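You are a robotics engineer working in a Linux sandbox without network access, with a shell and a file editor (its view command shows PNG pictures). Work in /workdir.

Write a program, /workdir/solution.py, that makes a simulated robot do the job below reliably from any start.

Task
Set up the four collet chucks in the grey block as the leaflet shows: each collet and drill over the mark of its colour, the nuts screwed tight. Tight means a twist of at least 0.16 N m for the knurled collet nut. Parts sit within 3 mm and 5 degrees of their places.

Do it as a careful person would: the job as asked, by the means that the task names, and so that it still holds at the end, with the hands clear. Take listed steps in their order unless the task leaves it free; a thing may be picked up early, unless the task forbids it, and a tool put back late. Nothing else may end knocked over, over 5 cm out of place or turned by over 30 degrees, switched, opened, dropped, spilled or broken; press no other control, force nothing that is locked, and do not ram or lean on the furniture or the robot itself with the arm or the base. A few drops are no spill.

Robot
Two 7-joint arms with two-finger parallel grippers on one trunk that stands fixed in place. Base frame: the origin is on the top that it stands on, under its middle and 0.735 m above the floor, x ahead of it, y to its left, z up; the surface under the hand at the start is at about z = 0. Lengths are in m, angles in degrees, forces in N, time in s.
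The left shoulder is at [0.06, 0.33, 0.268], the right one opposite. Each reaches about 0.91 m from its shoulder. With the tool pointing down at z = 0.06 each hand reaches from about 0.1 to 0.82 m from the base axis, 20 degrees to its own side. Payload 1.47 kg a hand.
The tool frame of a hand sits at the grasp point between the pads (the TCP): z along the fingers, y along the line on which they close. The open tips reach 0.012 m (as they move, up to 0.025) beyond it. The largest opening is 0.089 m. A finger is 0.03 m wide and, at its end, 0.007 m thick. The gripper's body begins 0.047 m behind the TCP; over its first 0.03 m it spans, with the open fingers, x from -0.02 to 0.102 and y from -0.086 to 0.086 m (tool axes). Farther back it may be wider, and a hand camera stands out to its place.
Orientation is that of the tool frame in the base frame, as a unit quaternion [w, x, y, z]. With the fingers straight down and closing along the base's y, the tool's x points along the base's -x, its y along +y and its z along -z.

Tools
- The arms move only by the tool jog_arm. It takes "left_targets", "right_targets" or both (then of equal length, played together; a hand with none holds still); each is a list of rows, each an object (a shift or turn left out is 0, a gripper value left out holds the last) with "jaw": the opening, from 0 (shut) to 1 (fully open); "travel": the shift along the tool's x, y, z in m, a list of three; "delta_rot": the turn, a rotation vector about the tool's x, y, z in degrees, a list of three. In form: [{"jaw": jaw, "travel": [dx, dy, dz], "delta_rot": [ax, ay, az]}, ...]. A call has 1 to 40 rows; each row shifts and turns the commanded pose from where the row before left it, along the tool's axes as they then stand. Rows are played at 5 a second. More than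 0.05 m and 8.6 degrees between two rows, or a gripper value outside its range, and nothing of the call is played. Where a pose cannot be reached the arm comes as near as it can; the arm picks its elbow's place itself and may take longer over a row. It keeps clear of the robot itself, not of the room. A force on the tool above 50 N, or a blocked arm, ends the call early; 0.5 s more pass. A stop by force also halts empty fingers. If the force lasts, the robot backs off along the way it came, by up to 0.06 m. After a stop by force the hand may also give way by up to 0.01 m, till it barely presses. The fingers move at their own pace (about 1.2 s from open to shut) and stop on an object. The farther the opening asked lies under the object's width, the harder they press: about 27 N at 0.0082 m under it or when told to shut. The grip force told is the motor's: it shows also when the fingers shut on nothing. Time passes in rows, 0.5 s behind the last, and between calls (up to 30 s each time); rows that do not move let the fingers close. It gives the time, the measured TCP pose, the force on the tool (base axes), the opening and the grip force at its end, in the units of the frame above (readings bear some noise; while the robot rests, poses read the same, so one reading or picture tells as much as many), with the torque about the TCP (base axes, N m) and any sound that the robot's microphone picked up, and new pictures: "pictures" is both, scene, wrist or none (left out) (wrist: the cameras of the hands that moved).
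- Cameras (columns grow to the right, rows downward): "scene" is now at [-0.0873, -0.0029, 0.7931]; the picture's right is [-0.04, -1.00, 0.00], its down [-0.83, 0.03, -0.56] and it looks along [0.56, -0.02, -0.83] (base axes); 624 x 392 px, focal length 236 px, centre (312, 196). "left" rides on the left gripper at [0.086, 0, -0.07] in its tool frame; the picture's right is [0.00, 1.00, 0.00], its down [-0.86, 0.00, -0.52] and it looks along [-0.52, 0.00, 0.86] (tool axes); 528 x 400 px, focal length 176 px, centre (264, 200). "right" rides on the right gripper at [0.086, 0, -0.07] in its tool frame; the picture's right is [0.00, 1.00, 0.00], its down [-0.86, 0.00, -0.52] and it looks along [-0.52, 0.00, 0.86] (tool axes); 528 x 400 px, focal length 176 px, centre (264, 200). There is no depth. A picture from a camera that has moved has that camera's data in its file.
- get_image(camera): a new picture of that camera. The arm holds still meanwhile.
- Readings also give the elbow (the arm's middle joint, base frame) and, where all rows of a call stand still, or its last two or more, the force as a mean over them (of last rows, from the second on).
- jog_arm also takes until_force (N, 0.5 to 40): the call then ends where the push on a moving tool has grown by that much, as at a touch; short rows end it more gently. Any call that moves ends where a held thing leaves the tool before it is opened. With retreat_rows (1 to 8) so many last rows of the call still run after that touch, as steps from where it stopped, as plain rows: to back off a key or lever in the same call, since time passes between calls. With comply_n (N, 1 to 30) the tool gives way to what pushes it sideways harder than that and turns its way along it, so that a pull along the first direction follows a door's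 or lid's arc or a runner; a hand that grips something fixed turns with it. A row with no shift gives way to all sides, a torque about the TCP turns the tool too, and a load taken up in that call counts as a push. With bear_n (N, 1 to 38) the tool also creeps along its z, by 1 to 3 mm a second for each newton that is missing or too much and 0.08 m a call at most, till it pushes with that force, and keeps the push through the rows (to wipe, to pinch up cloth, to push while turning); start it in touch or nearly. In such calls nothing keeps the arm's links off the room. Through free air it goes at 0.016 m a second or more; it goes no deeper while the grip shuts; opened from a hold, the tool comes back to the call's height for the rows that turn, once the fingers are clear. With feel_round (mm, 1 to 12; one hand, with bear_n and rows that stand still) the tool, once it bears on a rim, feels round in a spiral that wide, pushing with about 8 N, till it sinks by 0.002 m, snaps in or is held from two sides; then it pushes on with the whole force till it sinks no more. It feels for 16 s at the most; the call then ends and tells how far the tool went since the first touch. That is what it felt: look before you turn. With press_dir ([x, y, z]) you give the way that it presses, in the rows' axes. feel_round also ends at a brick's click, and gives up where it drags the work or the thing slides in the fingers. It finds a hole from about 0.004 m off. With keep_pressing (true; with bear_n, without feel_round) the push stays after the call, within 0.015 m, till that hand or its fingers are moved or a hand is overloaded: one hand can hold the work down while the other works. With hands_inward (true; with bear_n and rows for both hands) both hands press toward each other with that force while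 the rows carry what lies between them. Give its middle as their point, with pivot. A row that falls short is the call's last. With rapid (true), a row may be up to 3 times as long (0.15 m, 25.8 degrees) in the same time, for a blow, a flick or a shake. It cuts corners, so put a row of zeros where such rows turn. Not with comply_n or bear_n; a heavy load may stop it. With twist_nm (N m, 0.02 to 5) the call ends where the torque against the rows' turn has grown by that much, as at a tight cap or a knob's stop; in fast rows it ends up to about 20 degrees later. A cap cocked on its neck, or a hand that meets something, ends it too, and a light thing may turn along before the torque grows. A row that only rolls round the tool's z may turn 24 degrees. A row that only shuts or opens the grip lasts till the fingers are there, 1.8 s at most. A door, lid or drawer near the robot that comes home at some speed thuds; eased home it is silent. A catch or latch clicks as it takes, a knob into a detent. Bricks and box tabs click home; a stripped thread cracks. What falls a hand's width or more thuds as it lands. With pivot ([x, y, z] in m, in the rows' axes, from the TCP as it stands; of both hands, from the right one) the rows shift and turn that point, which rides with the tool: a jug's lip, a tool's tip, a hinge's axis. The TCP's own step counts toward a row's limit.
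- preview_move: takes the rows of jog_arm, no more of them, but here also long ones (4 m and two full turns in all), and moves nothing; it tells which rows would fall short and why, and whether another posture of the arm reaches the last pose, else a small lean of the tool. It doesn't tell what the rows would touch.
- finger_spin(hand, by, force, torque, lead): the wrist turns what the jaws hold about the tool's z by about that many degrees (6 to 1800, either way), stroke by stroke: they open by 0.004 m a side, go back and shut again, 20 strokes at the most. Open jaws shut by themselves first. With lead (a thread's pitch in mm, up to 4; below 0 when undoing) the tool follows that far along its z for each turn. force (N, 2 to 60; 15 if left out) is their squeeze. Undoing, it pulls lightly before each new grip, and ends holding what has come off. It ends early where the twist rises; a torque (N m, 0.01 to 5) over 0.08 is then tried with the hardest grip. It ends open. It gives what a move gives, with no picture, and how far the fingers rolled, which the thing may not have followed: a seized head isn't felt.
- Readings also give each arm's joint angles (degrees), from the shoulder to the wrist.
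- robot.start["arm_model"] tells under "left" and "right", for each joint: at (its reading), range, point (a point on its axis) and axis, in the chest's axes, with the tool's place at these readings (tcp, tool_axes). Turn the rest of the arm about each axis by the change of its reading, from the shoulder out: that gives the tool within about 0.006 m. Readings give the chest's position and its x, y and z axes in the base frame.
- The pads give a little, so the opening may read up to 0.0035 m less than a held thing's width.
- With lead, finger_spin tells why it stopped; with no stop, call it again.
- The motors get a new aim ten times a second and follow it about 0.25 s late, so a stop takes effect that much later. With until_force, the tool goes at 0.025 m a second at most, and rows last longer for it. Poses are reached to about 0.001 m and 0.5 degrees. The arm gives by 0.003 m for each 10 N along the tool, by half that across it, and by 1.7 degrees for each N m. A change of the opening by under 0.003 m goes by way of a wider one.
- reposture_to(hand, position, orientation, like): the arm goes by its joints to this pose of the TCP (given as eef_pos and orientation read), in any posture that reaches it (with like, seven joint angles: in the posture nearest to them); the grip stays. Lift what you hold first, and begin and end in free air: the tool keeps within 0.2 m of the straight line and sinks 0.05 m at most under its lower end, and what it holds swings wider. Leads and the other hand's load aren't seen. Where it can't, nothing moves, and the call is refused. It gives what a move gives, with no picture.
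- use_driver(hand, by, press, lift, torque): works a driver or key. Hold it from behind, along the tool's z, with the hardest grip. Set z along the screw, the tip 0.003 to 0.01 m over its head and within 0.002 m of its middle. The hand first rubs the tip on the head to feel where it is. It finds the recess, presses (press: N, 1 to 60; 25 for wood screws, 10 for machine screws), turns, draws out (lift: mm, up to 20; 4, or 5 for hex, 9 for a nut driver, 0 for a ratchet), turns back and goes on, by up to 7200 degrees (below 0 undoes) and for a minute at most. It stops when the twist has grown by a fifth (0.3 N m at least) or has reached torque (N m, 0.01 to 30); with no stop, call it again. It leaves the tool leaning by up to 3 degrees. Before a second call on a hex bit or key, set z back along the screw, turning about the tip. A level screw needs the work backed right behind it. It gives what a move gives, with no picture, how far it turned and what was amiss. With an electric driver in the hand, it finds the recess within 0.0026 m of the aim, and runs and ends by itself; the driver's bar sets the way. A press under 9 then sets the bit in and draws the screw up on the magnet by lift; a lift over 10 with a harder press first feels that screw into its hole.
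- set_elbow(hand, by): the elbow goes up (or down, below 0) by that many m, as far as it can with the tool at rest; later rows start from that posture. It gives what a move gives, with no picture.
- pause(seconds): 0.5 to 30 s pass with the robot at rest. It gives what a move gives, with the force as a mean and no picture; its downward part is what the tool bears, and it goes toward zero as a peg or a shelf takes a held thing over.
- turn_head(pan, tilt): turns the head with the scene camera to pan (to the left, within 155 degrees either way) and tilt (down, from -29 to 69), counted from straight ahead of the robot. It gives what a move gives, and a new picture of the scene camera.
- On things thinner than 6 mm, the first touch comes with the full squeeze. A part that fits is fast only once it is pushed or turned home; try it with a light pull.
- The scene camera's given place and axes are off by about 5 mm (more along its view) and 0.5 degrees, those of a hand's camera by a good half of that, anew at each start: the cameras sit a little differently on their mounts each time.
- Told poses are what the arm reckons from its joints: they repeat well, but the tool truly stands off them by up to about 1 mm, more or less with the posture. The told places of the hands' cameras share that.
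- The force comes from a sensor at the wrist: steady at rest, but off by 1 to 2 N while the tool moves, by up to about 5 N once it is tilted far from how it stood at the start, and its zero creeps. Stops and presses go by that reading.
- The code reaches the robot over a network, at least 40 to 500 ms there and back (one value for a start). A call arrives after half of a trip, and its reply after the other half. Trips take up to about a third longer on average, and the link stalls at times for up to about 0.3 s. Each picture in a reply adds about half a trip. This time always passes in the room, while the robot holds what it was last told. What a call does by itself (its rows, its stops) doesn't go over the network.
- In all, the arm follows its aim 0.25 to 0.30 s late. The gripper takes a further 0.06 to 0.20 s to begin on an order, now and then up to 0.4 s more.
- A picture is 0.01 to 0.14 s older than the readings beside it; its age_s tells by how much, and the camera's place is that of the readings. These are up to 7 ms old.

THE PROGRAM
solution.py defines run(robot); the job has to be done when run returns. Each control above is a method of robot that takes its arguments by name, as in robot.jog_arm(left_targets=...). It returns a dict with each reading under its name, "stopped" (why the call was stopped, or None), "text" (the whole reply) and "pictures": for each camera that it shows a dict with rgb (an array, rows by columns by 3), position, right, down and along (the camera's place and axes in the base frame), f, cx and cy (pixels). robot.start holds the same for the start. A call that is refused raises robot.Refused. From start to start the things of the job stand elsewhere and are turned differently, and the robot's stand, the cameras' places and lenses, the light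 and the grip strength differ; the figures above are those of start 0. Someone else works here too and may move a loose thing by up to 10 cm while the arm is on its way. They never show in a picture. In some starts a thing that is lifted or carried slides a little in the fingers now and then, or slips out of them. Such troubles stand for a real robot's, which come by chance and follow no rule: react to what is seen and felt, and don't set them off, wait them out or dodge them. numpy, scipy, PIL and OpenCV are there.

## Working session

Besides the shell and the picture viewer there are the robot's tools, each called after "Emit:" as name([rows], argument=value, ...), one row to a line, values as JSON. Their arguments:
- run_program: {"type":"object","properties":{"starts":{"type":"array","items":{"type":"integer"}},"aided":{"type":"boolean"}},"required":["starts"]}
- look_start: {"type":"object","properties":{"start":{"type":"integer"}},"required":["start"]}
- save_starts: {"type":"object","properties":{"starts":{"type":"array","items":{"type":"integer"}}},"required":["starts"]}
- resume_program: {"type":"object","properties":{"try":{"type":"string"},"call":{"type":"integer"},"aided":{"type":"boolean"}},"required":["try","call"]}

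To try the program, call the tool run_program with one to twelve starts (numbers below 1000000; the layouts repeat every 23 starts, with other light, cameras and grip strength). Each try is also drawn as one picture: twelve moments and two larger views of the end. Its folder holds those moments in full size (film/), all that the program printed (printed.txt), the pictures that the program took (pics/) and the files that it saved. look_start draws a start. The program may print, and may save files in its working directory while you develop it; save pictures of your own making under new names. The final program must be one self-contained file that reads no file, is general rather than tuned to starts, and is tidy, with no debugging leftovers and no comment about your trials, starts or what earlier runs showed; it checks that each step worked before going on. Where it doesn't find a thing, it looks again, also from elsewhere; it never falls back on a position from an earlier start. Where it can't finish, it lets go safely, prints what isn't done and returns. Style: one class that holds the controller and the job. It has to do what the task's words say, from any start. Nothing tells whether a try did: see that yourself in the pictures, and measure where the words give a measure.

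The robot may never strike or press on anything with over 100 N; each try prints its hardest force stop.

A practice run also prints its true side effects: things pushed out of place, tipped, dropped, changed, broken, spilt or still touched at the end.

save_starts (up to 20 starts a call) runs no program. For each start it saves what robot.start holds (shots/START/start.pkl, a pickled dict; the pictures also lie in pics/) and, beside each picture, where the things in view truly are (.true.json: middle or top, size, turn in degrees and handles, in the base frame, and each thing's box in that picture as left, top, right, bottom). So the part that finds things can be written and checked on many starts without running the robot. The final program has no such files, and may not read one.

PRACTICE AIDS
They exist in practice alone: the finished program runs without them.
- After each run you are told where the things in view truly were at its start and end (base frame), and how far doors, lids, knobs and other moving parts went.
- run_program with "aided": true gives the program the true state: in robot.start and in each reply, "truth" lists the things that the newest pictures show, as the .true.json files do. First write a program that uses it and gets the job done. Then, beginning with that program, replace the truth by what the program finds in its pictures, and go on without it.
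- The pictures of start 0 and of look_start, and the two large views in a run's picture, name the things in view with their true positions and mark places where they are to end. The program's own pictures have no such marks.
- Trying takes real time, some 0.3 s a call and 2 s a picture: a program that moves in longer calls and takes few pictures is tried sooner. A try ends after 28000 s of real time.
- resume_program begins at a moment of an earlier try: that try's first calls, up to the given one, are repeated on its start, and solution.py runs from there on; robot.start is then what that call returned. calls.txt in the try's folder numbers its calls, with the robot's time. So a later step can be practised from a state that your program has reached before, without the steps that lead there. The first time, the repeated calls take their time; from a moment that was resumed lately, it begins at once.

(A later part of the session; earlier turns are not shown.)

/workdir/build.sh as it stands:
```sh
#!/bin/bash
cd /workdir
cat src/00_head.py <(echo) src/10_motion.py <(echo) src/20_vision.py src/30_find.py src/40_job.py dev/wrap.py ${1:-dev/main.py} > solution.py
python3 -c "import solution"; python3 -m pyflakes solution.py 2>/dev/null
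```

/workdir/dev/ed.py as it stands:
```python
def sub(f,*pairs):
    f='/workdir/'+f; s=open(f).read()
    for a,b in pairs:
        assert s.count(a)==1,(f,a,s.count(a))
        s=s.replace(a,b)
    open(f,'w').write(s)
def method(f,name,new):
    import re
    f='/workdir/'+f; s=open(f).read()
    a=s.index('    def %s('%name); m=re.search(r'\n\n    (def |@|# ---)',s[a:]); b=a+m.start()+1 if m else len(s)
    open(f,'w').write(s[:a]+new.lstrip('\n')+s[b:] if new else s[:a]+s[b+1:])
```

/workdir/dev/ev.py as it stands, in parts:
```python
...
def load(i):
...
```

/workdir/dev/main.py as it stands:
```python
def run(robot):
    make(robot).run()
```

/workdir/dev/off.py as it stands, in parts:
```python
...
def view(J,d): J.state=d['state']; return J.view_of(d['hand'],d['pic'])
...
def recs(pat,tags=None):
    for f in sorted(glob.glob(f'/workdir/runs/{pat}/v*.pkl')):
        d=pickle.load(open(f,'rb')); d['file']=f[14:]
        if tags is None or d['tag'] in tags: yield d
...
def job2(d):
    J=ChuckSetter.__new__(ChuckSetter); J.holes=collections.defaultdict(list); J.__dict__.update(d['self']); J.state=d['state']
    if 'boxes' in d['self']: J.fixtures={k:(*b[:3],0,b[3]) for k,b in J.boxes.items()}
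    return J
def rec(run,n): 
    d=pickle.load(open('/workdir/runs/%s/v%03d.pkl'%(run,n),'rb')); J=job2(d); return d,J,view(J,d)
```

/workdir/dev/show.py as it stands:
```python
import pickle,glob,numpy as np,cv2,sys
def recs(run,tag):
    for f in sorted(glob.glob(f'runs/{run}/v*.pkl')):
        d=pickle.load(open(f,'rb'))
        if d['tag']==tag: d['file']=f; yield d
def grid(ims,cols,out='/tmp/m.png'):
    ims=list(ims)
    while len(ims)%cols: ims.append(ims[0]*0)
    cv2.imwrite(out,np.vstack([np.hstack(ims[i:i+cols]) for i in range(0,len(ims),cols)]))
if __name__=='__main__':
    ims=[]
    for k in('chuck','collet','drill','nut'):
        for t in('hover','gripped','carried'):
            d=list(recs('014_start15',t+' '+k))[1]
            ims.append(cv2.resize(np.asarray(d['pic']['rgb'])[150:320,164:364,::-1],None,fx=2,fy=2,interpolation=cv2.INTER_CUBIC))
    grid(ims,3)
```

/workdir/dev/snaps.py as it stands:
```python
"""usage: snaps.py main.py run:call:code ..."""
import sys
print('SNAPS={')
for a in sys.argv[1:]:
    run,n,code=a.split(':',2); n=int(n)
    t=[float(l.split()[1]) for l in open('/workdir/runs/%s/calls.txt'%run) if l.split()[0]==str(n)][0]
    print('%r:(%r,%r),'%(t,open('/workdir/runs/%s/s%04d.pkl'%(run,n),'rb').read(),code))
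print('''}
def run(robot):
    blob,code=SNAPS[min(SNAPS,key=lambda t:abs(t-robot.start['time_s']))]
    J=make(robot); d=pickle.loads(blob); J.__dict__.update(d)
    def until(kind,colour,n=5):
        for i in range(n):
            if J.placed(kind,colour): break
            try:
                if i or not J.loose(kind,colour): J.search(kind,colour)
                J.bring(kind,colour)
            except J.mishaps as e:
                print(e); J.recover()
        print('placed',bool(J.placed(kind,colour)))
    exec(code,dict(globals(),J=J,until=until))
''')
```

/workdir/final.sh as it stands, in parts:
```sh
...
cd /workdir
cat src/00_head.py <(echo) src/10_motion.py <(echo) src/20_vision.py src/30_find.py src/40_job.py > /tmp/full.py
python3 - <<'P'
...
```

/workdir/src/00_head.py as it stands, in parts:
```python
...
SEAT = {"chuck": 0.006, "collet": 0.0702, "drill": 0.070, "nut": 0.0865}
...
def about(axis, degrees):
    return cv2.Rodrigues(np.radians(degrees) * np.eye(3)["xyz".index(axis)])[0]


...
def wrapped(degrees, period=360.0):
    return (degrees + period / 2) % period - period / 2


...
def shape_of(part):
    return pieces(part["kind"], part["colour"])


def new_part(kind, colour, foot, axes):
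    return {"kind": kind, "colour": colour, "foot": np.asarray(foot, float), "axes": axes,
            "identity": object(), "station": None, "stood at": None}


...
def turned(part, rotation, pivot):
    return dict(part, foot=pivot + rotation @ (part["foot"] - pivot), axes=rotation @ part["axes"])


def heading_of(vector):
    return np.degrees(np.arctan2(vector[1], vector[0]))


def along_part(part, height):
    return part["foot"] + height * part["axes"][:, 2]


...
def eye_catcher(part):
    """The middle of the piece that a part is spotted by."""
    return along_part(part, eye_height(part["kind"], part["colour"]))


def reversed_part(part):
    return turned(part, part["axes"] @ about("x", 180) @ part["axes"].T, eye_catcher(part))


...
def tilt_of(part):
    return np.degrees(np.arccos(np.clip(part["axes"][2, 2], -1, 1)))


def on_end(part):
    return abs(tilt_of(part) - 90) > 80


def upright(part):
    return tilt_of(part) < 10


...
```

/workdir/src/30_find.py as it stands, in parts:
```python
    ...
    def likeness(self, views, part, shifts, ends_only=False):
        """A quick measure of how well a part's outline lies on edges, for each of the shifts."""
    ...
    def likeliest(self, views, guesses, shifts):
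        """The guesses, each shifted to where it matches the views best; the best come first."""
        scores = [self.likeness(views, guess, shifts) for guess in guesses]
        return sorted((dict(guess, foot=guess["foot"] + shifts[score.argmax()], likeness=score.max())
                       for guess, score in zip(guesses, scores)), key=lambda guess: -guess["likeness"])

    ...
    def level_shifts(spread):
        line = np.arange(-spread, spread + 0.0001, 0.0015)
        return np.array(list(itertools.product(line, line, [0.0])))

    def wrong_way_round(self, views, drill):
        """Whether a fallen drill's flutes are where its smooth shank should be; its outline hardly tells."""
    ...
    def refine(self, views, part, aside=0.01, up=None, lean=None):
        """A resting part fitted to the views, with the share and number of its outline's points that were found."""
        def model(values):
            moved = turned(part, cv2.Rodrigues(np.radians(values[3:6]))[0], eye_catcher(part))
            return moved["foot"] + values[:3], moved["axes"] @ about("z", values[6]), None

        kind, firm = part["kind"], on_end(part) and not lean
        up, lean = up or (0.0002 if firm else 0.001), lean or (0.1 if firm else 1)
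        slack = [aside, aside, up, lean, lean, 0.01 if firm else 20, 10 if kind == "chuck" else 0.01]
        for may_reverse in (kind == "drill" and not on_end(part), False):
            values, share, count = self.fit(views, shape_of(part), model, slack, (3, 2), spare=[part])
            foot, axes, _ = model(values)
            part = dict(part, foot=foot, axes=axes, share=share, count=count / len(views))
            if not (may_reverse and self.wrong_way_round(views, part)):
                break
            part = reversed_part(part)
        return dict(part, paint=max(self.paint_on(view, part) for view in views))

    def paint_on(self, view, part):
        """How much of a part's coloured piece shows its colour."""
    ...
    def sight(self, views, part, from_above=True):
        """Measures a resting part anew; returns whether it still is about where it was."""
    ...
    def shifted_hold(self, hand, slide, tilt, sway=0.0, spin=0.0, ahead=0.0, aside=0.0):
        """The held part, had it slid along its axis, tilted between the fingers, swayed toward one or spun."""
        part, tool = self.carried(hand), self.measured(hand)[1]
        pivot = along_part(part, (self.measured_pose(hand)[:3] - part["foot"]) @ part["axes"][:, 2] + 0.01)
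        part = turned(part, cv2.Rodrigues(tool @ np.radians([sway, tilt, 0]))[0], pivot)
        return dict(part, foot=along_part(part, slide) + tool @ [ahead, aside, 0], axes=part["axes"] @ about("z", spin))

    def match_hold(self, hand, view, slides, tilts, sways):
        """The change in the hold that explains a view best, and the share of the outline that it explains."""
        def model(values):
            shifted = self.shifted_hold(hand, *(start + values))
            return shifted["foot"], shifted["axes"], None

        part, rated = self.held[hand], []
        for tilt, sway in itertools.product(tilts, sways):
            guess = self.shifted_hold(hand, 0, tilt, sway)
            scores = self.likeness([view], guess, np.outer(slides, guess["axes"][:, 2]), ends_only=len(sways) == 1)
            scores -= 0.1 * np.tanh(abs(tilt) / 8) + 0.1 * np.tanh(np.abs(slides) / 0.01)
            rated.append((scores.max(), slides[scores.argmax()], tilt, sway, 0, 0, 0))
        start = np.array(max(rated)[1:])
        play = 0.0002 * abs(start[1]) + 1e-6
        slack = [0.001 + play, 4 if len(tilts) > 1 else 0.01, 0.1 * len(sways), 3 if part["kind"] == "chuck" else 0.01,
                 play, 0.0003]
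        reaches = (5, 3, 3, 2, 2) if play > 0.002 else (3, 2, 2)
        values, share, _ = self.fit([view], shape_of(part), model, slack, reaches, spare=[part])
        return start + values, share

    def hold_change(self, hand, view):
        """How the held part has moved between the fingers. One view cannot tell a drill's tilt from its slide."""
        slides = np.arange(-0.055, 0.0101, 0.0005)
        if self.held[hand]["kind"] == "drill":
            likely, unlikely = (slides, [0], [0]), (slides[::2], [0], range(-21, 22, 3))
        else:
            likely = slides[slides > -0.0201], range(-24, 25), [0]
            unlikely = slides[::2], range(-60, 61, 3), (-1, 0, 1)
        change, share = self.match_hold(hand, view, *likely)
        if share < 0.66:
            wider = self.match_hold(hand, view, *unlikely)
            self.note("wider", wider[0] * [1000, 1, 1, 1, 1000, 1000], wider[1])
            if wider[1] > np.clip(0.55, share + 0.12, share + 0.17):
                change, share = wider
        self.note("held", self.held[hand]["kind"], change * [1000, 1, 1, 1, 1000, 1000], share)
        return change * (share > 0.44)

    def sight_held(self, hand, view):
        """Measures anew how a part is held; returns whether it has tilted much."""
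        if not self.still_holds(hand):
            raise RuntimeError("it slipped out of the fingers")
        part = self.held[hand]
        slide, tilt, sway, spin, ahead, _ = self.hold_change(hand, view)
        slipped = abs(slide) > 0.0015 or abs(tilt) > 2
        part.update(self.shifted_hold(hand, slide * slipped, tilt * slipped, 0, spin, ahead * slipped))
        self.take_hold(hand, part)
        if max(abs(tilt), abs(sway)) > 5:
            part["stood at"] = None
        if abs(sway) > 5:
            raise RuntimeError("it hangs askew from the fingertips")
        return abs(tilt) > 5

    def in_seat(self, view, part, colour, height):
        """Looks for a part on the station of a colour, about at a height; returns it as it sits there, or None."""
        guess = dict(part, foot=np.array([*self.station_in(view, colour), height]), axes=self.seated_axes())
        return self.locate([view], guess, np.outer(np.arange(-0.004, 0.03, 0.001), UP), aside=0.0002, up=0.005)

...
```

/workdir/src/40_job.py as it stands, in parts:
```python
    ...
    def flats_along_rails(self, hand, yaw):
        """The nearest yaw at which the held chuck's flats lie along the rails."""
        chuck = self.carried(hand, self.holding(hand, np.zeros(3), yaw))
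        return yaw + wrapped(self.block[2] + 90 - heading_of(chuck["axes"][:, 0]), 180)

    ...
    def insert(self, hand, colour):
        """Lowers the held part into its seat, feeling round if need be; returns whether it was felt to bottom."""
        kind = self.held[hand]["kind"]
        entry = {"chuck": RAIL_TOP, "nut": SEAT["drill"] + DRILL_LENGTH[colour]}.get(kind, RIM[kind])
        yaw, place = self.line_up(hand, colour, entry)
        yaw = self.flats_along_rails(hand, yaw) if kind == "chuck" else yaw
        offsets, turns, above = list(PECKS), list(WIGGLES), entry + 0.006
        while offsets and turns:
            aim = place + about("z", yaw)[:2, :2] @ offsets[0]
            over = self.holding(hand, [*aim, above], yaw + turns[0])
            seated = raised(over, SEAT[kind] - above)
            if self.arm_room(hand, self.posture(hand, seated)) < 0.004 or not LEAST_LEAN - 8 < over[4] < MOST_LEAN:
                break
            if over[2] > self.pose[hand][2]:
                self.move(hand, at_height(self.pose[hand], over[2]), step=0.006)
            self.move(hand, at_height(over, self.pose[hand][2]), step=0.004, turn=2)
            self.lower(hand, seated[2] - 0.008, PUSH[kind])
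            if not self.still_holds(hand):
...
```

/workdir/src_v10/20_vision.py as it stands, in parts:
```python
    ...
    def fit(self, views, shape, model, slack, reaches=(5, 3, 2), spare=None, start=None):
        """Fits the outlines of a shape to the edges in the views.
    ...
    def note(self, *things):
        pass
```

View /tmp/m.png

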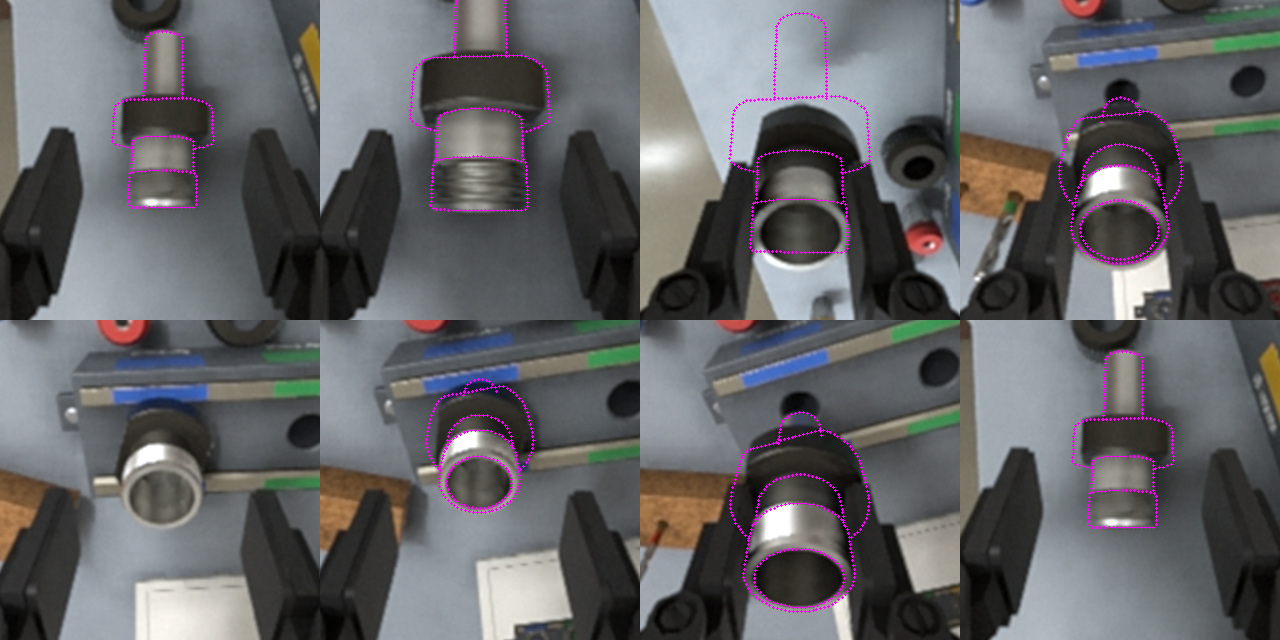

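```bash
cd /workdir && python3 - <<'P'
exec(open('dev/ed.py').read())
sub('src/30_find.py',
('''        for may_reverse in (kind == "drill" and not on_end(part), False):
            values, share, count = self.fit(views, shape_of(part), model, slack, (3, 2), spare=[part])
            foot, axes, _ = model(values)
            part = dict(part, foot=foot, axes=axes, share=share, count=count / len(views))
            if not (may_reverse and self.wrong_way_round(views, part)):
                break
            part = reversed_part(part)
        return dict(part, paint=max(self.paint_on(view, part) for view in views))
''','''        part = fitted(part)
        if kind == "drill" and not on_end(part) and self.wrong_way_round(views, part):
            part = fitted(reversed_part(part))
        if kind == "chuck" and part["share"] > 0.35:
            spun = [dict(part, axes=part["axes"] @ about("z", spin)) for spin in range(30, 151, 15)]
            other = fitted(self.likeliest(views, spun, self.level_shifts(0))[0])
            part = other if other["share"] > part["share"] + 0.04 else part
        return dict(part, paint=max(self.paint_on(view, part) for view in views))
'''),
('''        def model(values):
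            moved = turned(part, cv2.Rodrigues(np.radians(values[3:6]))[0], eye_catcher(part))
            return moved["foot"] + values[:3], moved["axes"] @ about("z", values[6]), None

''','''        def fitted(guess):
            def model(values):
                moved = turned(guess, cv2.Rodrigues(np.radians(values[3:6]))[0], eye_catcher(guess))
                return moved["foot"] + values[:3], moved["axes"] @ about("z", values[6]), None

            best, share, count = self.fit(views, shape_of(guess), model, slack, (3, 2), spare=[guess])
            foot, axes, _ = model(best)
            return dict(guess, foot=foot, axes=axes, share=share, count=count / len(views))

'''),
('def match_hold(self, hand, view, slides, tilts, sways):','def match_hold(self, hand, view, slides, tilts, sways=(0,), spins=(0,)):'),
('''        for tilt, sway in itertools.product(tilts, sways):
            guess = self.shifted_hold(hand, 0, tilt, sway)
            scores = self.likeness([view], guess, np.outer(slides, guess["axes"][:, 2]), ends_only=len(sways) == 1)
''','''        for tilt, sway, spin in itertools.product(tilts, sways, spins):
            guess = self.shifted_hold(hand, 0, tilt, sway, spin)
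            scores = self.likeness([view], guess, np.outer(slides, guess["axes"][:, 2]), ends_only=sways == spins)
'''),
('tilt, sway, 0, 0, 0))','tilt, sway, spin, 0, 0))'),
('''        slack = [0.001 + play, 4 if len(tilts) > 1 else 0.01, 0.1 * len(sways), 3 if part["kind"] == "chuck" else 0.01,
                 play, 0.0003]
        reaches = (5, 3, 3, 2, 2) if play > 0.002 else (3, 2, 2)
''','''        slack = [0.001 + play, 4 if len(tilts) > 1 else 0.01, 0.1 * len(sways),
                 3 * len(spins) if part["kind"] == "chuck" else 0.01, play, 0.0003]
        reaches = (5, 3, 3, 2, 2) if play > 0.002 or len(spins) > 1 else (3, 2, 2)
'''),
('''        if self.held[hand]["kind"] == "drill":
            likely, unlikely = (slides, [0], [0]), (slides[::2], [0], range(-21, 22, 3))
        else:
            likely = slides[slides > -0.0201], range(-24, 25), [0]
            unlikely = slides[::2], range(-60, 61, 3), (-1, 0, 1)
''','''        if self.held[hand]["kind"] == "drill":
            likely, unlikely = (slides, [0]), (slides[::2], [0], range(-21, 22, 3))
        else:
            turns = ([0], range(-60, 91, 30)) if self.held[hand]["kind"] == "chuck" else ([-1, 0, 1], [0])
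            likely, unlikely = (slides[slides > -0.0201], range(-24, 25)), (slides[::2], range(-60, 61, 3), *turns)
'''))
P
for n in 038 039 040 052 053; do cp runs/058_start17/v$n.pkl /tmp/droop_058_start17_$n.pkl; done; cp runs/049_start17/v072.pkl /tmp/droop_049_start17_072.pkl
cat > /tmp/t.py <<'P'
exec(open('dev/off.py').read())
from multiprocessing import Pool
def one(f):
    d=pickle.load(open(f,'rb')); J=job2(d); v=view(J,d); h=d['hand']
    p=J.held[h]
    slides = np.arange(-0.055, 0.0101, 0.0005)
    a=J.match_hold(h,v,slides[slides > -0.0201], range(-24, 25)); t0=time.time()
    b=J.match_hold(h,v,slides[::2], range(-60, 61, 3), [0], range(-60,91,30)); t0=time.time()-t0
    def err(ch):
        q=J.shifted_hold(h,*ch); c=along_part(q,.043)
        T=[t for t in d['truth'] if t['name'].endswith('chuck')]
        if not T: return None
        t=min(T,key=lambda t:np.linalg.norm(t['centre']-c)); return round(float(np.linalg.norm(c-t['centre'])*1000),1), round(float(tilt_of(q))), t['tilt'], round(float(wrapped(heading_of(q['axes'][:,0])-t['yaw'],180)))
    return ' '.join(map(str,(f[11:-4],(a[0]*[1000,1,1,1,1000,1000]).round(0)[:2],round(a[1],2),err(a[0]),'|',(b[0]*[1000,1,1,1,1000,1000]).round(0)[:5],round(b[1],2),err(b[0]),round(t0,1))))
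print('\n'.join(Pool(4).map(one,sorted(glob.glob('/tmp/droop_*.pkl')))))
P
nproc; OMP_NUM_THREADS=1 python3 /tmp/t.py
```

```text
2
032_start1020_044 [-6. 21.] 0.24 (33.8, 59, 12, -14) | [ -6. -47.   0.   6.   3.] 0.76 (6.5, 9, 12, 5) 3.6
039_start1015_185 [ 0. -0.] 0.86 (2.9, 98, 99, 0) | [ 0. -0. -0.  4.  0.] 0.88 (2.8, 98, 99, -1) 3.9
039_start1015_192 [ 2. -1.] 0.24 (33.2, 35, 36, 3) | [-34. -59.  -0.  30.  -3.] 0.38 (38.1, 24, 36, 31) 3.7
042_start12_044 [-0. -3.] 0.9 (2.7, 35, 36, -6) | [ 0. -3.  0.  1.  1.] 0.94 (2.2, 35, 36, -5) 4.0
042_start12_056 [-0.  1.] 0.26 (27.8, 91, 38, 40) | [  9. -53.  -0.  -4.  12.] 0.9 (2.0, 38, 38, 0) 3.5
042_start13_036 [-7. -6.] 0.43 (47.1, 96, 27, -77) | [-0. 63. -0. 48. -1.] 0.85 (0.5, 27, 27, 2) 3.4
042_start13_081 [-2.  9.] 0.41 (18.5, 92, 55, 0) | [-52.  44.   0.  -1.  -6.] 0.39 (59.4, 57, 55, -1) 3.8
042_start13_088 [ -2. -28.] 0.77 (1.8, 8, 7, 0) | [ -2. -28.  -0.   1.   2.] 0.77 (1.7, 8, 7, 0) 3.6
042_start13_118 [ 1. -1.] 0.21 (24.8, 31, 20, -13) | [ -9. -63.   0.  61.   0.] 0.67 (14.9, 31, 20, 53) 2.8
042_start15_047 [ 0. -2.] 0.95 (1.2, 36, 37, 0) | [ 0. -2.  0. -2. -0.] 0.95 (1.3, 36, 37, -1) 3.4
042_start19_035 [1. 0.] 0.81 (1.5, 91, 90, 0) | [ 1.  0.  0. 25. -0.] 0.89 (1.5, 91, 90, -2) 3.4
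042_start19_042 [-2. 10.] 0.5 (3.7, 100, 90, -1) | [ 1. -0. -0. 62.  0.] 0.7 (4.1, 90, 90, 1) 3.3
042_start19_049 [ 1. -1.] 0.59 (0.7, 90, 90, 1) | [ 1. -1.  0. 63. -0.] 0.68 (0.7, 90, 90, 0) 3.7
042_start19_062 [-0. -1.] 0.67 (0.4, 90, 90, 1) | [-0. -1. -0. 31. -0.] 0.75 (0.4, 90, 90, 0) 4.2
042_start19_069 [-6.  1.] 0.3 (4.7, 93, 92, 11) | [ 1. -0. -0. 91. -0.] 0.66 (3.6, 92, 92, 22) 3.0
042_start19_076 [1. 1.] 0.77 (1.9, 91, 90, 2) | [ 1.  1. -0. 60. -0.] 0.94 (1.9, 91, 90, 8) 3.0
042_start19_083 [1. 0.] 0.7 (1.6, 91, 90, 1) | [ 1. -0.  0. 86. -0.] 0.86 (1.6, 91, 90, 4) 3.2
042_start19_090 [-0.  0.] 0.62 (0.6, 91, 92, 28) | [ -0.   0.   0. -32.  -0.] 0.78 (0.6, 91, 92, 12) 3.8
042_start19_101 [ 0. -0.] 0.69 (0.3, 77, 77, -45) | [ 0.  0. -0. 78.  0.] 0.79 (0.3, 77, 77, -3) 3.8
042_start19_108 [1. 0.] 0.54 (3.3, 136, 135, 79) | [ 0.  2.  0. 88. -0.] 0.79 (2.9, 134, 135, -4) 3.9
042_start19_158 [0. 0.] 0.56 (2.9, 90, 90, 1) | [  0.   0.  -0. -60.  -0.] 0.91 (2.9, 90, 90, 2) 3.2
042_start19_165 [-0. -0.] 0.75 (1.1, 38, 39, -73) | [ 0. -0.  0. 87. -0.] 0.86 (1.2, 38, 39, 14) 3.6
042_start21_040 [-12.   1.] 0.36 (34.8, 90, 40, -71) | [-4. -2. -0. 29.  0.] 0.34 (31.0, 92, 40, -71) 4.1
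042_start21_047 [ 0. -1.] 0.91 (2.2, 37, 38, -2) | [ 0. -1.  0. -4. -0.] 0.92 (2.1, 37, 38, -3) 3.3
042_start6_038 [ -1. -28.] 0.8 (0.8, 10, 9, 2) | [ -1. -28.   0.  -3.   3.] 0.8 (0.7, 10, 9, 1) 2.8
042_start8_038 [-1. 23.] 0.25 (34.7, 61, 5, -10) | [  1. -43.  -0.  11.   3.] 0.84 (0.9, 5, 5, -2) 3.3
047_start11_038 [8. 2.] 0.38 (22.9, 41, 12, 1) | [ -3. -49.   0.  -0.   3.] 0.69 (6.5, 10, 12, 0) 3.1
047_start1_038 [-1. -2.] 0.91 (1.6, 33, 33, 0) | [-1. -3. -0. -0. -0.] 0.91 (1.6, 33, 33, 0) 3.0
047_start5_039 [-0. -0.] 0.78 (1.9, 37, 38, 0) | [-0. -0. -0. -2. -0.] 0.76 (1.9, 37, 38, -2) 3.7
049_start17_032 [-0. -0.] 0.85 (2.1, 37, 38, 0) | [-0. -0.  0.  0.  0.] 0.85 (2.1, 37, 38, 0) 3.1
049_start17_071 [10. -3.] 0.23 (19.7, 33, 17, 16) | [  2. -53.   0. -12.   7.] 0.87 (0.9, 17, 17, 0) 3.6
049_start17_072 [ 5. -2.] 0.29 (18.4, 1, 45, 6) | [ -3. -33.   0.  -9.  -2.] 0.52 (6.4, 33, 45, 1) 4.4
049_start17_086 [-13.   6.] 0.4 (28.6, 84, 37, 87) | [-24.  23.   0.  -6.   1.] 0.53 (25.1, 67, 37, -70) 3.1
049_start18_053 [ 2. -1.] 0.3 (16.3, 37, 3, 6) | [ -0. -35.   0.  -4.   4.] 0.85 (1.2, 3, 3, -1) 3.4
049_start4_100 [-2. -2.] 0.93 (3.5, 36, 36, 1) | [-2. -2.  0.  1.  0.] 0.92 (3.5, 36, 36, 1) 4.2
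058_start17_038 [ 4. -0.] 0.17 (21.3, 38, 6, -69) | [ -1. -44.   0.  68.   3.] 0.9 (1.4, 6, 6, 0) 3.0
058_start17_039 [1. 0.] 0.52 (4.8, 0, 2, -68) | [ 1. -0.  0. 70. -0.] 0.64 (4.9, 0, 2, 3) 2.1
058_start17_040 [1. 1.] 0.51 (5.0, 1, 1, -67) | [ 1.  1.  0. 68. -0.] 0.68 (5.0, 1, 1, 0) 1.5
058_start17_052 [-0.  1.] 0.67 (1.6, 1, 0, -63) | [-0.  1. -0. 65.  0.] 0.79 (1.6, 1, 0, 1) 1.7
058_start17_053 [0. 1.] 0.55 (0.9, 1, 0, -61) | [ 0.  0.  0. 63.  0.] 0.71 (1.2, 0, 0, 2) 2.1
```

```bash
cd /workdir && python3 - <<'P'
exec(open('dev/ed.py').read())
method('src/30_find.py','hold_change','''
    def hold_change(self, hand, view):
        """How the held part has moved between the fingers. One view cannot tell a drill's tilt from its slide."""
        kind, slides = self.held[hand]["kind"], np.arange(-0.055, 0.0101, 0.0005)
        if kind == "drill":
            likely, unlikely = (slides, [0]), (slides[::2], [0], range(-21, 22, 3))
        else:
            turns = ([0], range(-60, 91, 30)) if kind == "chuck" else ([-1, 0, 1], [0])
            likely, unlikely = (slides[slides > -0.0201], range(-24, 25)), (slides[::2], range(-60, 61, 3), *turns)
        change, share = self.match_hold(hand, view, *likely)
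        flats_unsure = kind == "chuck" and self.held[hand]["stood at"] is None
        if share < 0.66 or flats_unsure:
            wider = self.match_hold(hand, view, *unlikely)
            self.note("wider", wider[0] * [1000, 1, 1, 1, 1000, 1000], wider[1])
            if wider[1] > np.clip(0.55, share + (0.03 if flats_unsure else 0.12), share + 0.17):
                change, share = wider
        self.note("held", self.held[hand]["kind"], change * [1000, 1, 1, 1, 1000, 1000], share)
        return change * (share > 0.44)
''')
sub('src/30_find.py',
('returns whether it has tilted much.','returns whether it has turned much.'),
('        return abs(tilt) > 5\n','        return abs(tilt) > 5 or abs(spin) > 15\n'))
sub('src/40_job.py',
('''        yaw = self.flats_along_rails(hand, yaw) if kind == "chuck" else yaw
        offsets''','''        offsets'''),
('''        while offsets and turns:
''','''        while offsets and turns:
            yaw = self.flats_along_rails(hand, yaw) if kind == "chuck" else yaw
'''))
P
python3 dev/snaps.py "058_start17:29:until('chuck','blue',2)" > /tmp/x.py 2>&1; tail -3 /tmp/x.py | cut -c1-100; head -3 runs/058_start17/calls.txt; sed -n 120,126p runs/058_start17/calls.txt; ls runs/058_start17/s*.pkl
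```

```text
        print('placed',bool(J.placed(kind,colour)))
    exec(code,dict(globals(),J=J,until=until))

1 1.7 s reposture_to
2 6.0 s jog_arm
3 7.6 s reposture_to
120 178.7 s reposture_to
121 178.8 s get_image
122 180.3 s reposture_to
123 180.4 s get_image
124 209.4 s jog_arm
125 212.0 s reposture_to
126 214.5 s jog_arm
runs/058_start17/s0000.pkl
runs/058_start17/s0018.pkl
runs/058_start17/s0029.pkl
runs/058_start17/s0075.pkl
runs/058_start17/s0086.pkl
runs/058_start17/s0147.pkl
```

```bash
cd /workdir && python3 - <<'P'
exec(open('dev/ed.py').read())
sub('dev/snaps.py',("n=int(n)\n","m=int(n.split('/')[-1]); n=int(n.split('/')[0])\n"),("s%04d.pkl'%(run,n)","s%04d.pkl'%(run,m)"))
P
python3 dev/snaps.py "058_start17:123/29:until('chuck','blue',2)" "058_start17:169/75:J.search('chuck','blue'); until('chuck','blue',1)" > /tmp/main.py; ./build.sh /tmp/main.py
```

```text
(no output)
```

Emit:
resume_program(try="058_start17", call=123, aided=true)

```text
start 17: the program ran to its end; ended at 282 s after 43 calls; force stops 0; side effects: none; picture: runs/059_start17/film.png
truly, at the start (base frame, m): collet chuck middle [0.486, -0.302, 0.048], turned -173.0 degrees; six millimetre collet middle [0.467, 0.169, 0.018], turned 76.0 degrees; six millimetre drill middle [0.345, 0.278, 0.05], turned 68.0 degrees; collet chuck middle [0.447, -0.228, 0.048], turned 137.0 degrees; eight millimetre collet middle [0.559, 0.277, 0.018], turned 71.0 degrees; eight millimetre drill middle [0.373, 0.349, 0.053], turned 68.0 degrees; collet chuck middle [0.415, -0.339, 0.048], turned -143.0 degrees; ten millimetre collet middle [0.509, 0.373, 0.018], turned 130.0 degrees; ten millimetre drill middle [0.331, 0.243, 0.056], turned 68.0 degrees; collet chuck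 middle [0.376, -0.264, 0.048], turned 82.0 degrees; twelve millimetre collet middle [0.482, 0.232, 0.018], turned 93.0 degrees; twelve millimetre drill middle [0.359, 0.314, 0.059], turned 68.0 degrees; knurled collet nut middle [0.535, -0.112, 0.012], turned 9.0 degrees; knurled collet nut middle [0.528, -0.035, 0.012], turned 25.0 degrees; knurled collet nut middle [0.469, 0.108, 0.012], turned 3.0 degrees; knurled collet nut middle [0.547, 0.167, 0.012], turned 14.0 degrees
truly, at the end (base frame, m): collet chuck middle [0.486, -0.302, 0.048], turned -173.0 degrees; six millimetre collet middle [0.467, 0.169, 0.018], turned 76.0 degrees; six millimetre drill middle [0.345, 0.278, 0.05], turned 68.0 degrees; collet chuck middle [0.537, -0.207, 0.02], turned 42.0 degrees; eight millimetre collet middle [0.559, 0.277, 0.018], turned 71.0 degrees; eight millimetre drill middle [0.373, 0.349, 0.053], turned 68.0 degrees; collet chuck middle [0.415, -0.339, 0.048], turned -143.0 degrees; ten millimetre collet middle [0.509, 0.373, 0.018], turned 130.0 degrees; ten millimetre drill middle [0.331, 0.243, 0.056], turned 68.0 degrees; collet chuck middle [0.376, -0.264, 0.048], turned 82.0 degrees; twelve millimetre collet middle [0.482, 0.232, 0.018], turned 93.0 degrees; twelve millimetre drill middle [0.359, 0.314, 0.059], turned 68.0 degrees; knurled collet nut middle [0.535, -0.112, 0.012], turned 9.0 degrees; knurled collet nut middle [0.529, -0.047, 0.012], turned 21.0 degrees; knurled collet nut middle [0.469, 0.108, 0.012], turned 3.0 degrees; knurled collet nut middle [0.547, 0.167, 0.012], turned 14.0 degrees
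it is no longer where it was seen
placed False
```

Emit:
resume_program(try="058_start17", call=169, aided=true)

```text
start 17: the program crashed; ended at 283 s after 1 calls; force stops 0; side effects: none; picture: runs/060_start17/film.png
truly, at the start (base frame, m): collet chuck middle [0.486, -0.302, 0.048], turned -173.0 degrees; six millimetre collet middle [0.467, 0.169, 0.018], turned 76.0 degrees; six millimetre drill middle [0.345, 0.278, 0.05], turned 68.0 degrees; collet chuck middle [0.447, -0.228, 0.048], turned 137.0 degrees; eight millimetre collet middle [0.559, 0.277, 0.018], turned 71.0 degrees; eight millimetre drill middle [0.373, 0.349, 0.053], turned 68.0 degrees; collet chuck middle [0.415, -0.339, 0.048], turned -143.0 degrees; ten millimetre collet middle [0.509, 0.373, 0.018], turned 130.0 degrees; ten millimetre drill middle [0.331, 0.243, 0.056], turned 68.0 degrees; collet chuck middle [0.376, -0.264, 0.048], turned 82.0 degrees; twelve millimetre collet middle [0.482, 0.232, 0.018], turned 93.0 degrees; twelve millimetre drill middle [0.359, 0.314, 0.059], turned 68.0 degrees; knurled collet nut middle [0.535, -0.112, 0.012], turned 9.0 degrees; knurled collet nut middle [0.528, -0.035, 0.012], turned 25.0 degrees; knurled collet nut middle [0.469, 0.108, 0.012], turned 3.0 degrees; knurled collet nut middle [0.547, 0.167, 0.012], turned 14.0 degrees
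truly, at the end (base frame, m): collet chuck middle [0.486, -0.302, 0.048], turned -173.0 degrees; six millimetre collet middle [0.467, 0.169, 0.018], turned 76.0 degrees; six millimetre drill middle [0.345, 0.278, 0.05], turned 68.0 degrees; collet chuck middle [0.505, -0.01, 0.02], turned 82.0 degrees; eight millimetre collet middle [0.559, 0.277, 0.018], turned 71.0 degrees; eight millimetre drill middle [0.373, 0.349, 0.053], turned 68.0 degrees; collet chuck middle [0.415, -0.339, 0.048], turned -143.0 degrees; ten millimetre collet middle [0.509, 0.373, 0.018], turned 130.0 degrees; ten millimetre drill middle [0.331, 0.243, 0.056], turned 68.0 degrees; collet chuck middle [0.376, -0.264, 0.048], turned 82.0 degrees; twelve millimetre collet middle [0.482, 0.232, 0.018], turned 93.0 degrees; twelve millimetre drill middle [0.359, 0.314, 0.059], turned 68.0 degrees; knurled collet nut middle [0.535, -0.112, 0.012], turned 9.0 degrees; knurled collet nut middle [0.529, -0.047, 0.012], turned 21.0 degrees; knurled collet nut middle [0.469, 0.108, 0.012], turned 3.0 degrees; knurled collet nut middle [0.547, 0.167, 0.012], turned 14.0 degrees
Traceback (most recent call last):
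  File "solution.py", line 1896, in run
    exec(code,dict(globals(),J=J,until=until))
    ~~~~^^^^^^^^^^^^^^^^^^^^^^^^^^^^^^^^^^^^^^
  File "<string>", line 1, in <module>
  File "solution.py", line 1253, in search
    views += self.look_down(x, y)
             ~~~~~~~~~~~~~~^^^^^^
  File "solution.py", line 1234, in look_down
    self.travel(hand, pose, gap=FULL_GAP)
    ~~~~~~~~~~~^^^^^^^^^^^^^^^^^^^^^^^^^^
  File "solution.py", line 548, in travel
    self.move(hand, up, leaving)
    ~~~~~~~~~^^^^^^^^^^^^^^^^^^^
  File "solution.py", line 420, in move
    raise RuntimeError("the %s hand fell short of its aim" % hand)
RuntimeError: the left hand fell short of its aim
```

```bash
cd /workdir && for r in 059 060; do grep -v "sight nut\|sight collet\|sight drill\|blobs" runs/${r}_start17/log.txt | cut -c1-200 | head -40; echo; done
```

```text
   0  180.6 == bring chuck blue v035
   9  198.1 sight chuck None [-14.4, -2.3, -0.1] 0.2 35.0 1.0 err [17.6, 15.3, 2.4] tilt 90 yaw 82.0
   9  198.1 TROUBLE RuntimeError: it is no longer where it was seen ['until', 'bring', 'bring', 'pick', 'pick', 'come_round']
  10  200.6 == recovered v036
  23  218.9 spot nut None [(0.67, 51), (0.42, 21), (0.39, 19), (0.38, 12), (0.28, 26)]
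  23  218.9 spot chuck None [(0.78, 100), (0.7, 97), (0.68, 87), (0.66, 92), (0.29, 47)]
  23  218.9 stock 40.75 {} [('chuck', None, [547.0, -15.0, 19.0], [-0.99, 0.13, 0.0])]
  23  218.9 == bring chuck blue v040
  28  256.1 sight chuck None [0.0, 0.3, -0.2] 0.84 183.0 1.0 err [-0.1, 1.1, -0.9] tilt 90 yaw 82.0
  30  259.5 sight chuck None [0.1, -0.5, 0.5] 0.82 223.0 1.0 err [-0.0, 1.1, -0.4] tilt 90 yaw 82.0
  34  264.9 wider [9.01, -45.9, 0.01, 6.79, 9.35, -0.57] 0.97
  34  264.9 held chuck [9.01, -45.9, 0.01, 6.79, 9.35, -0.57] 0.97
  34  264.9 picked chuck right [474.0, -5.0, 61.0, 173.0, 0.0] slant -44.29 31.7 [38.5, 17.3, -0.5, 112.3, 0.4, 50.4, 45.0]
  34  264.9 put down [545.0, -199.0, 16.0, 115.0, 46.0]

grep: runs/060_start17/log.txt: No such file or directory
```

```bash
cd /workdir && cat > /tmp/t.py <<'P'
exec(open('dev/off.py').read())
for n in (36,37,45,50,51):
    d,J,v=rec('058_start17',n); h=d['hand']
    if n==45:
        f=J.in_seat(v,new_part('chuck',None,[0,0,0],np.eye(3)),'blue',SEAT['chuck'])
    else:
        f=sorted([p for p in J.parts if p['kind']=='chuck'],key=lambda p:np.linalg.norm(p['foot']-J.pose[h][:3]))[0]; J.sight([v],f)
    print(n,f['foot']*1000,round(f['share'],2),'x axis',f['axes'][:,0],round(heading_of(f['axes'][:,0])),[(t['centre'],t['tilt'],t['yaw']) for t in d['truth'] if t['name'].endswith('chuck') and t['centre'][1]>-.1])
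E=[]
for d in recs('049_start*',['come_round']):
    J=job2(d); v=view(J,d); h=d['hand']
    f=min(J.parts,key=lambda p:np.linalg.norm(p['foot'][:2]-J.pose[h][:2]))
    if f['kind']=='chuck' and upright(f) and J.sight([v],f):
        t=min([t for t in d['truth'] if t['name'].endswith('chuck')],key=lambda t:np.linalg.norm(t['centre'][:2]-f['foot'][:2]))
        E.append(wrapped(heading_of(f['axes'][:,0])-t['yaw'],180))
print(np.round(E))
P
python3 /tmp/t.py; sed -i 's/SEED=4/SEED=5/' dev/m_drop.py; ./build.sh dev/m_drop.py
```

```text
36 [518.82 -32.33  21.83] 0.78 x axis [-0.16  0.02  0.99] 174 [([0.528, 0.009, 0.025], 90, -11.0)]
37 [518.82 -32.    22.75] 0.76 x axis [-0.05 -0.    1.  ] -177 [([0.528, 0.009, 0.025], 90, -11.0)]
45 [409.26 152.64  10.88] 0.83 x axis [-0.96  0.29  0.  ] 163 [([0.41, 0.153, 0.055], 0, 162.0)]
50 [409.33 153.06  10.86] 0.78 x axis [-0.95  0.31 -0.  ] 162 [([0.41, 0.153, 0.055], 0, 162.0)]
51 [409.25 152.65  11.02] 0.74 x axis [-0.96  0.29 -0.  ] 163 [([0.41, 0.153, 0.055], 0, 162.0)]
[-0.  0.  0. -0.  0.  0. -0. -0. -0. -1.  1.  1.  0.  0.  0.  2.  0.  1.  1. -0.  0.  0. -0. -0. -0. -1. -0. -1. -0.  1.  1.  1. -0. -2. -0. -0.  0. -1. -0. -0. -0. -0. -0. -1. -1. -1.  0. -0. -2.
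 -3.  2.  0.  1.  1. -0. -0.  0.  0. 10.  0.  1.  0.  0. -0.  2.  1.  1.  0.  0. -0.  0.  0.  0.  1.  0.  0.  1.  1.  1. -0.]
```

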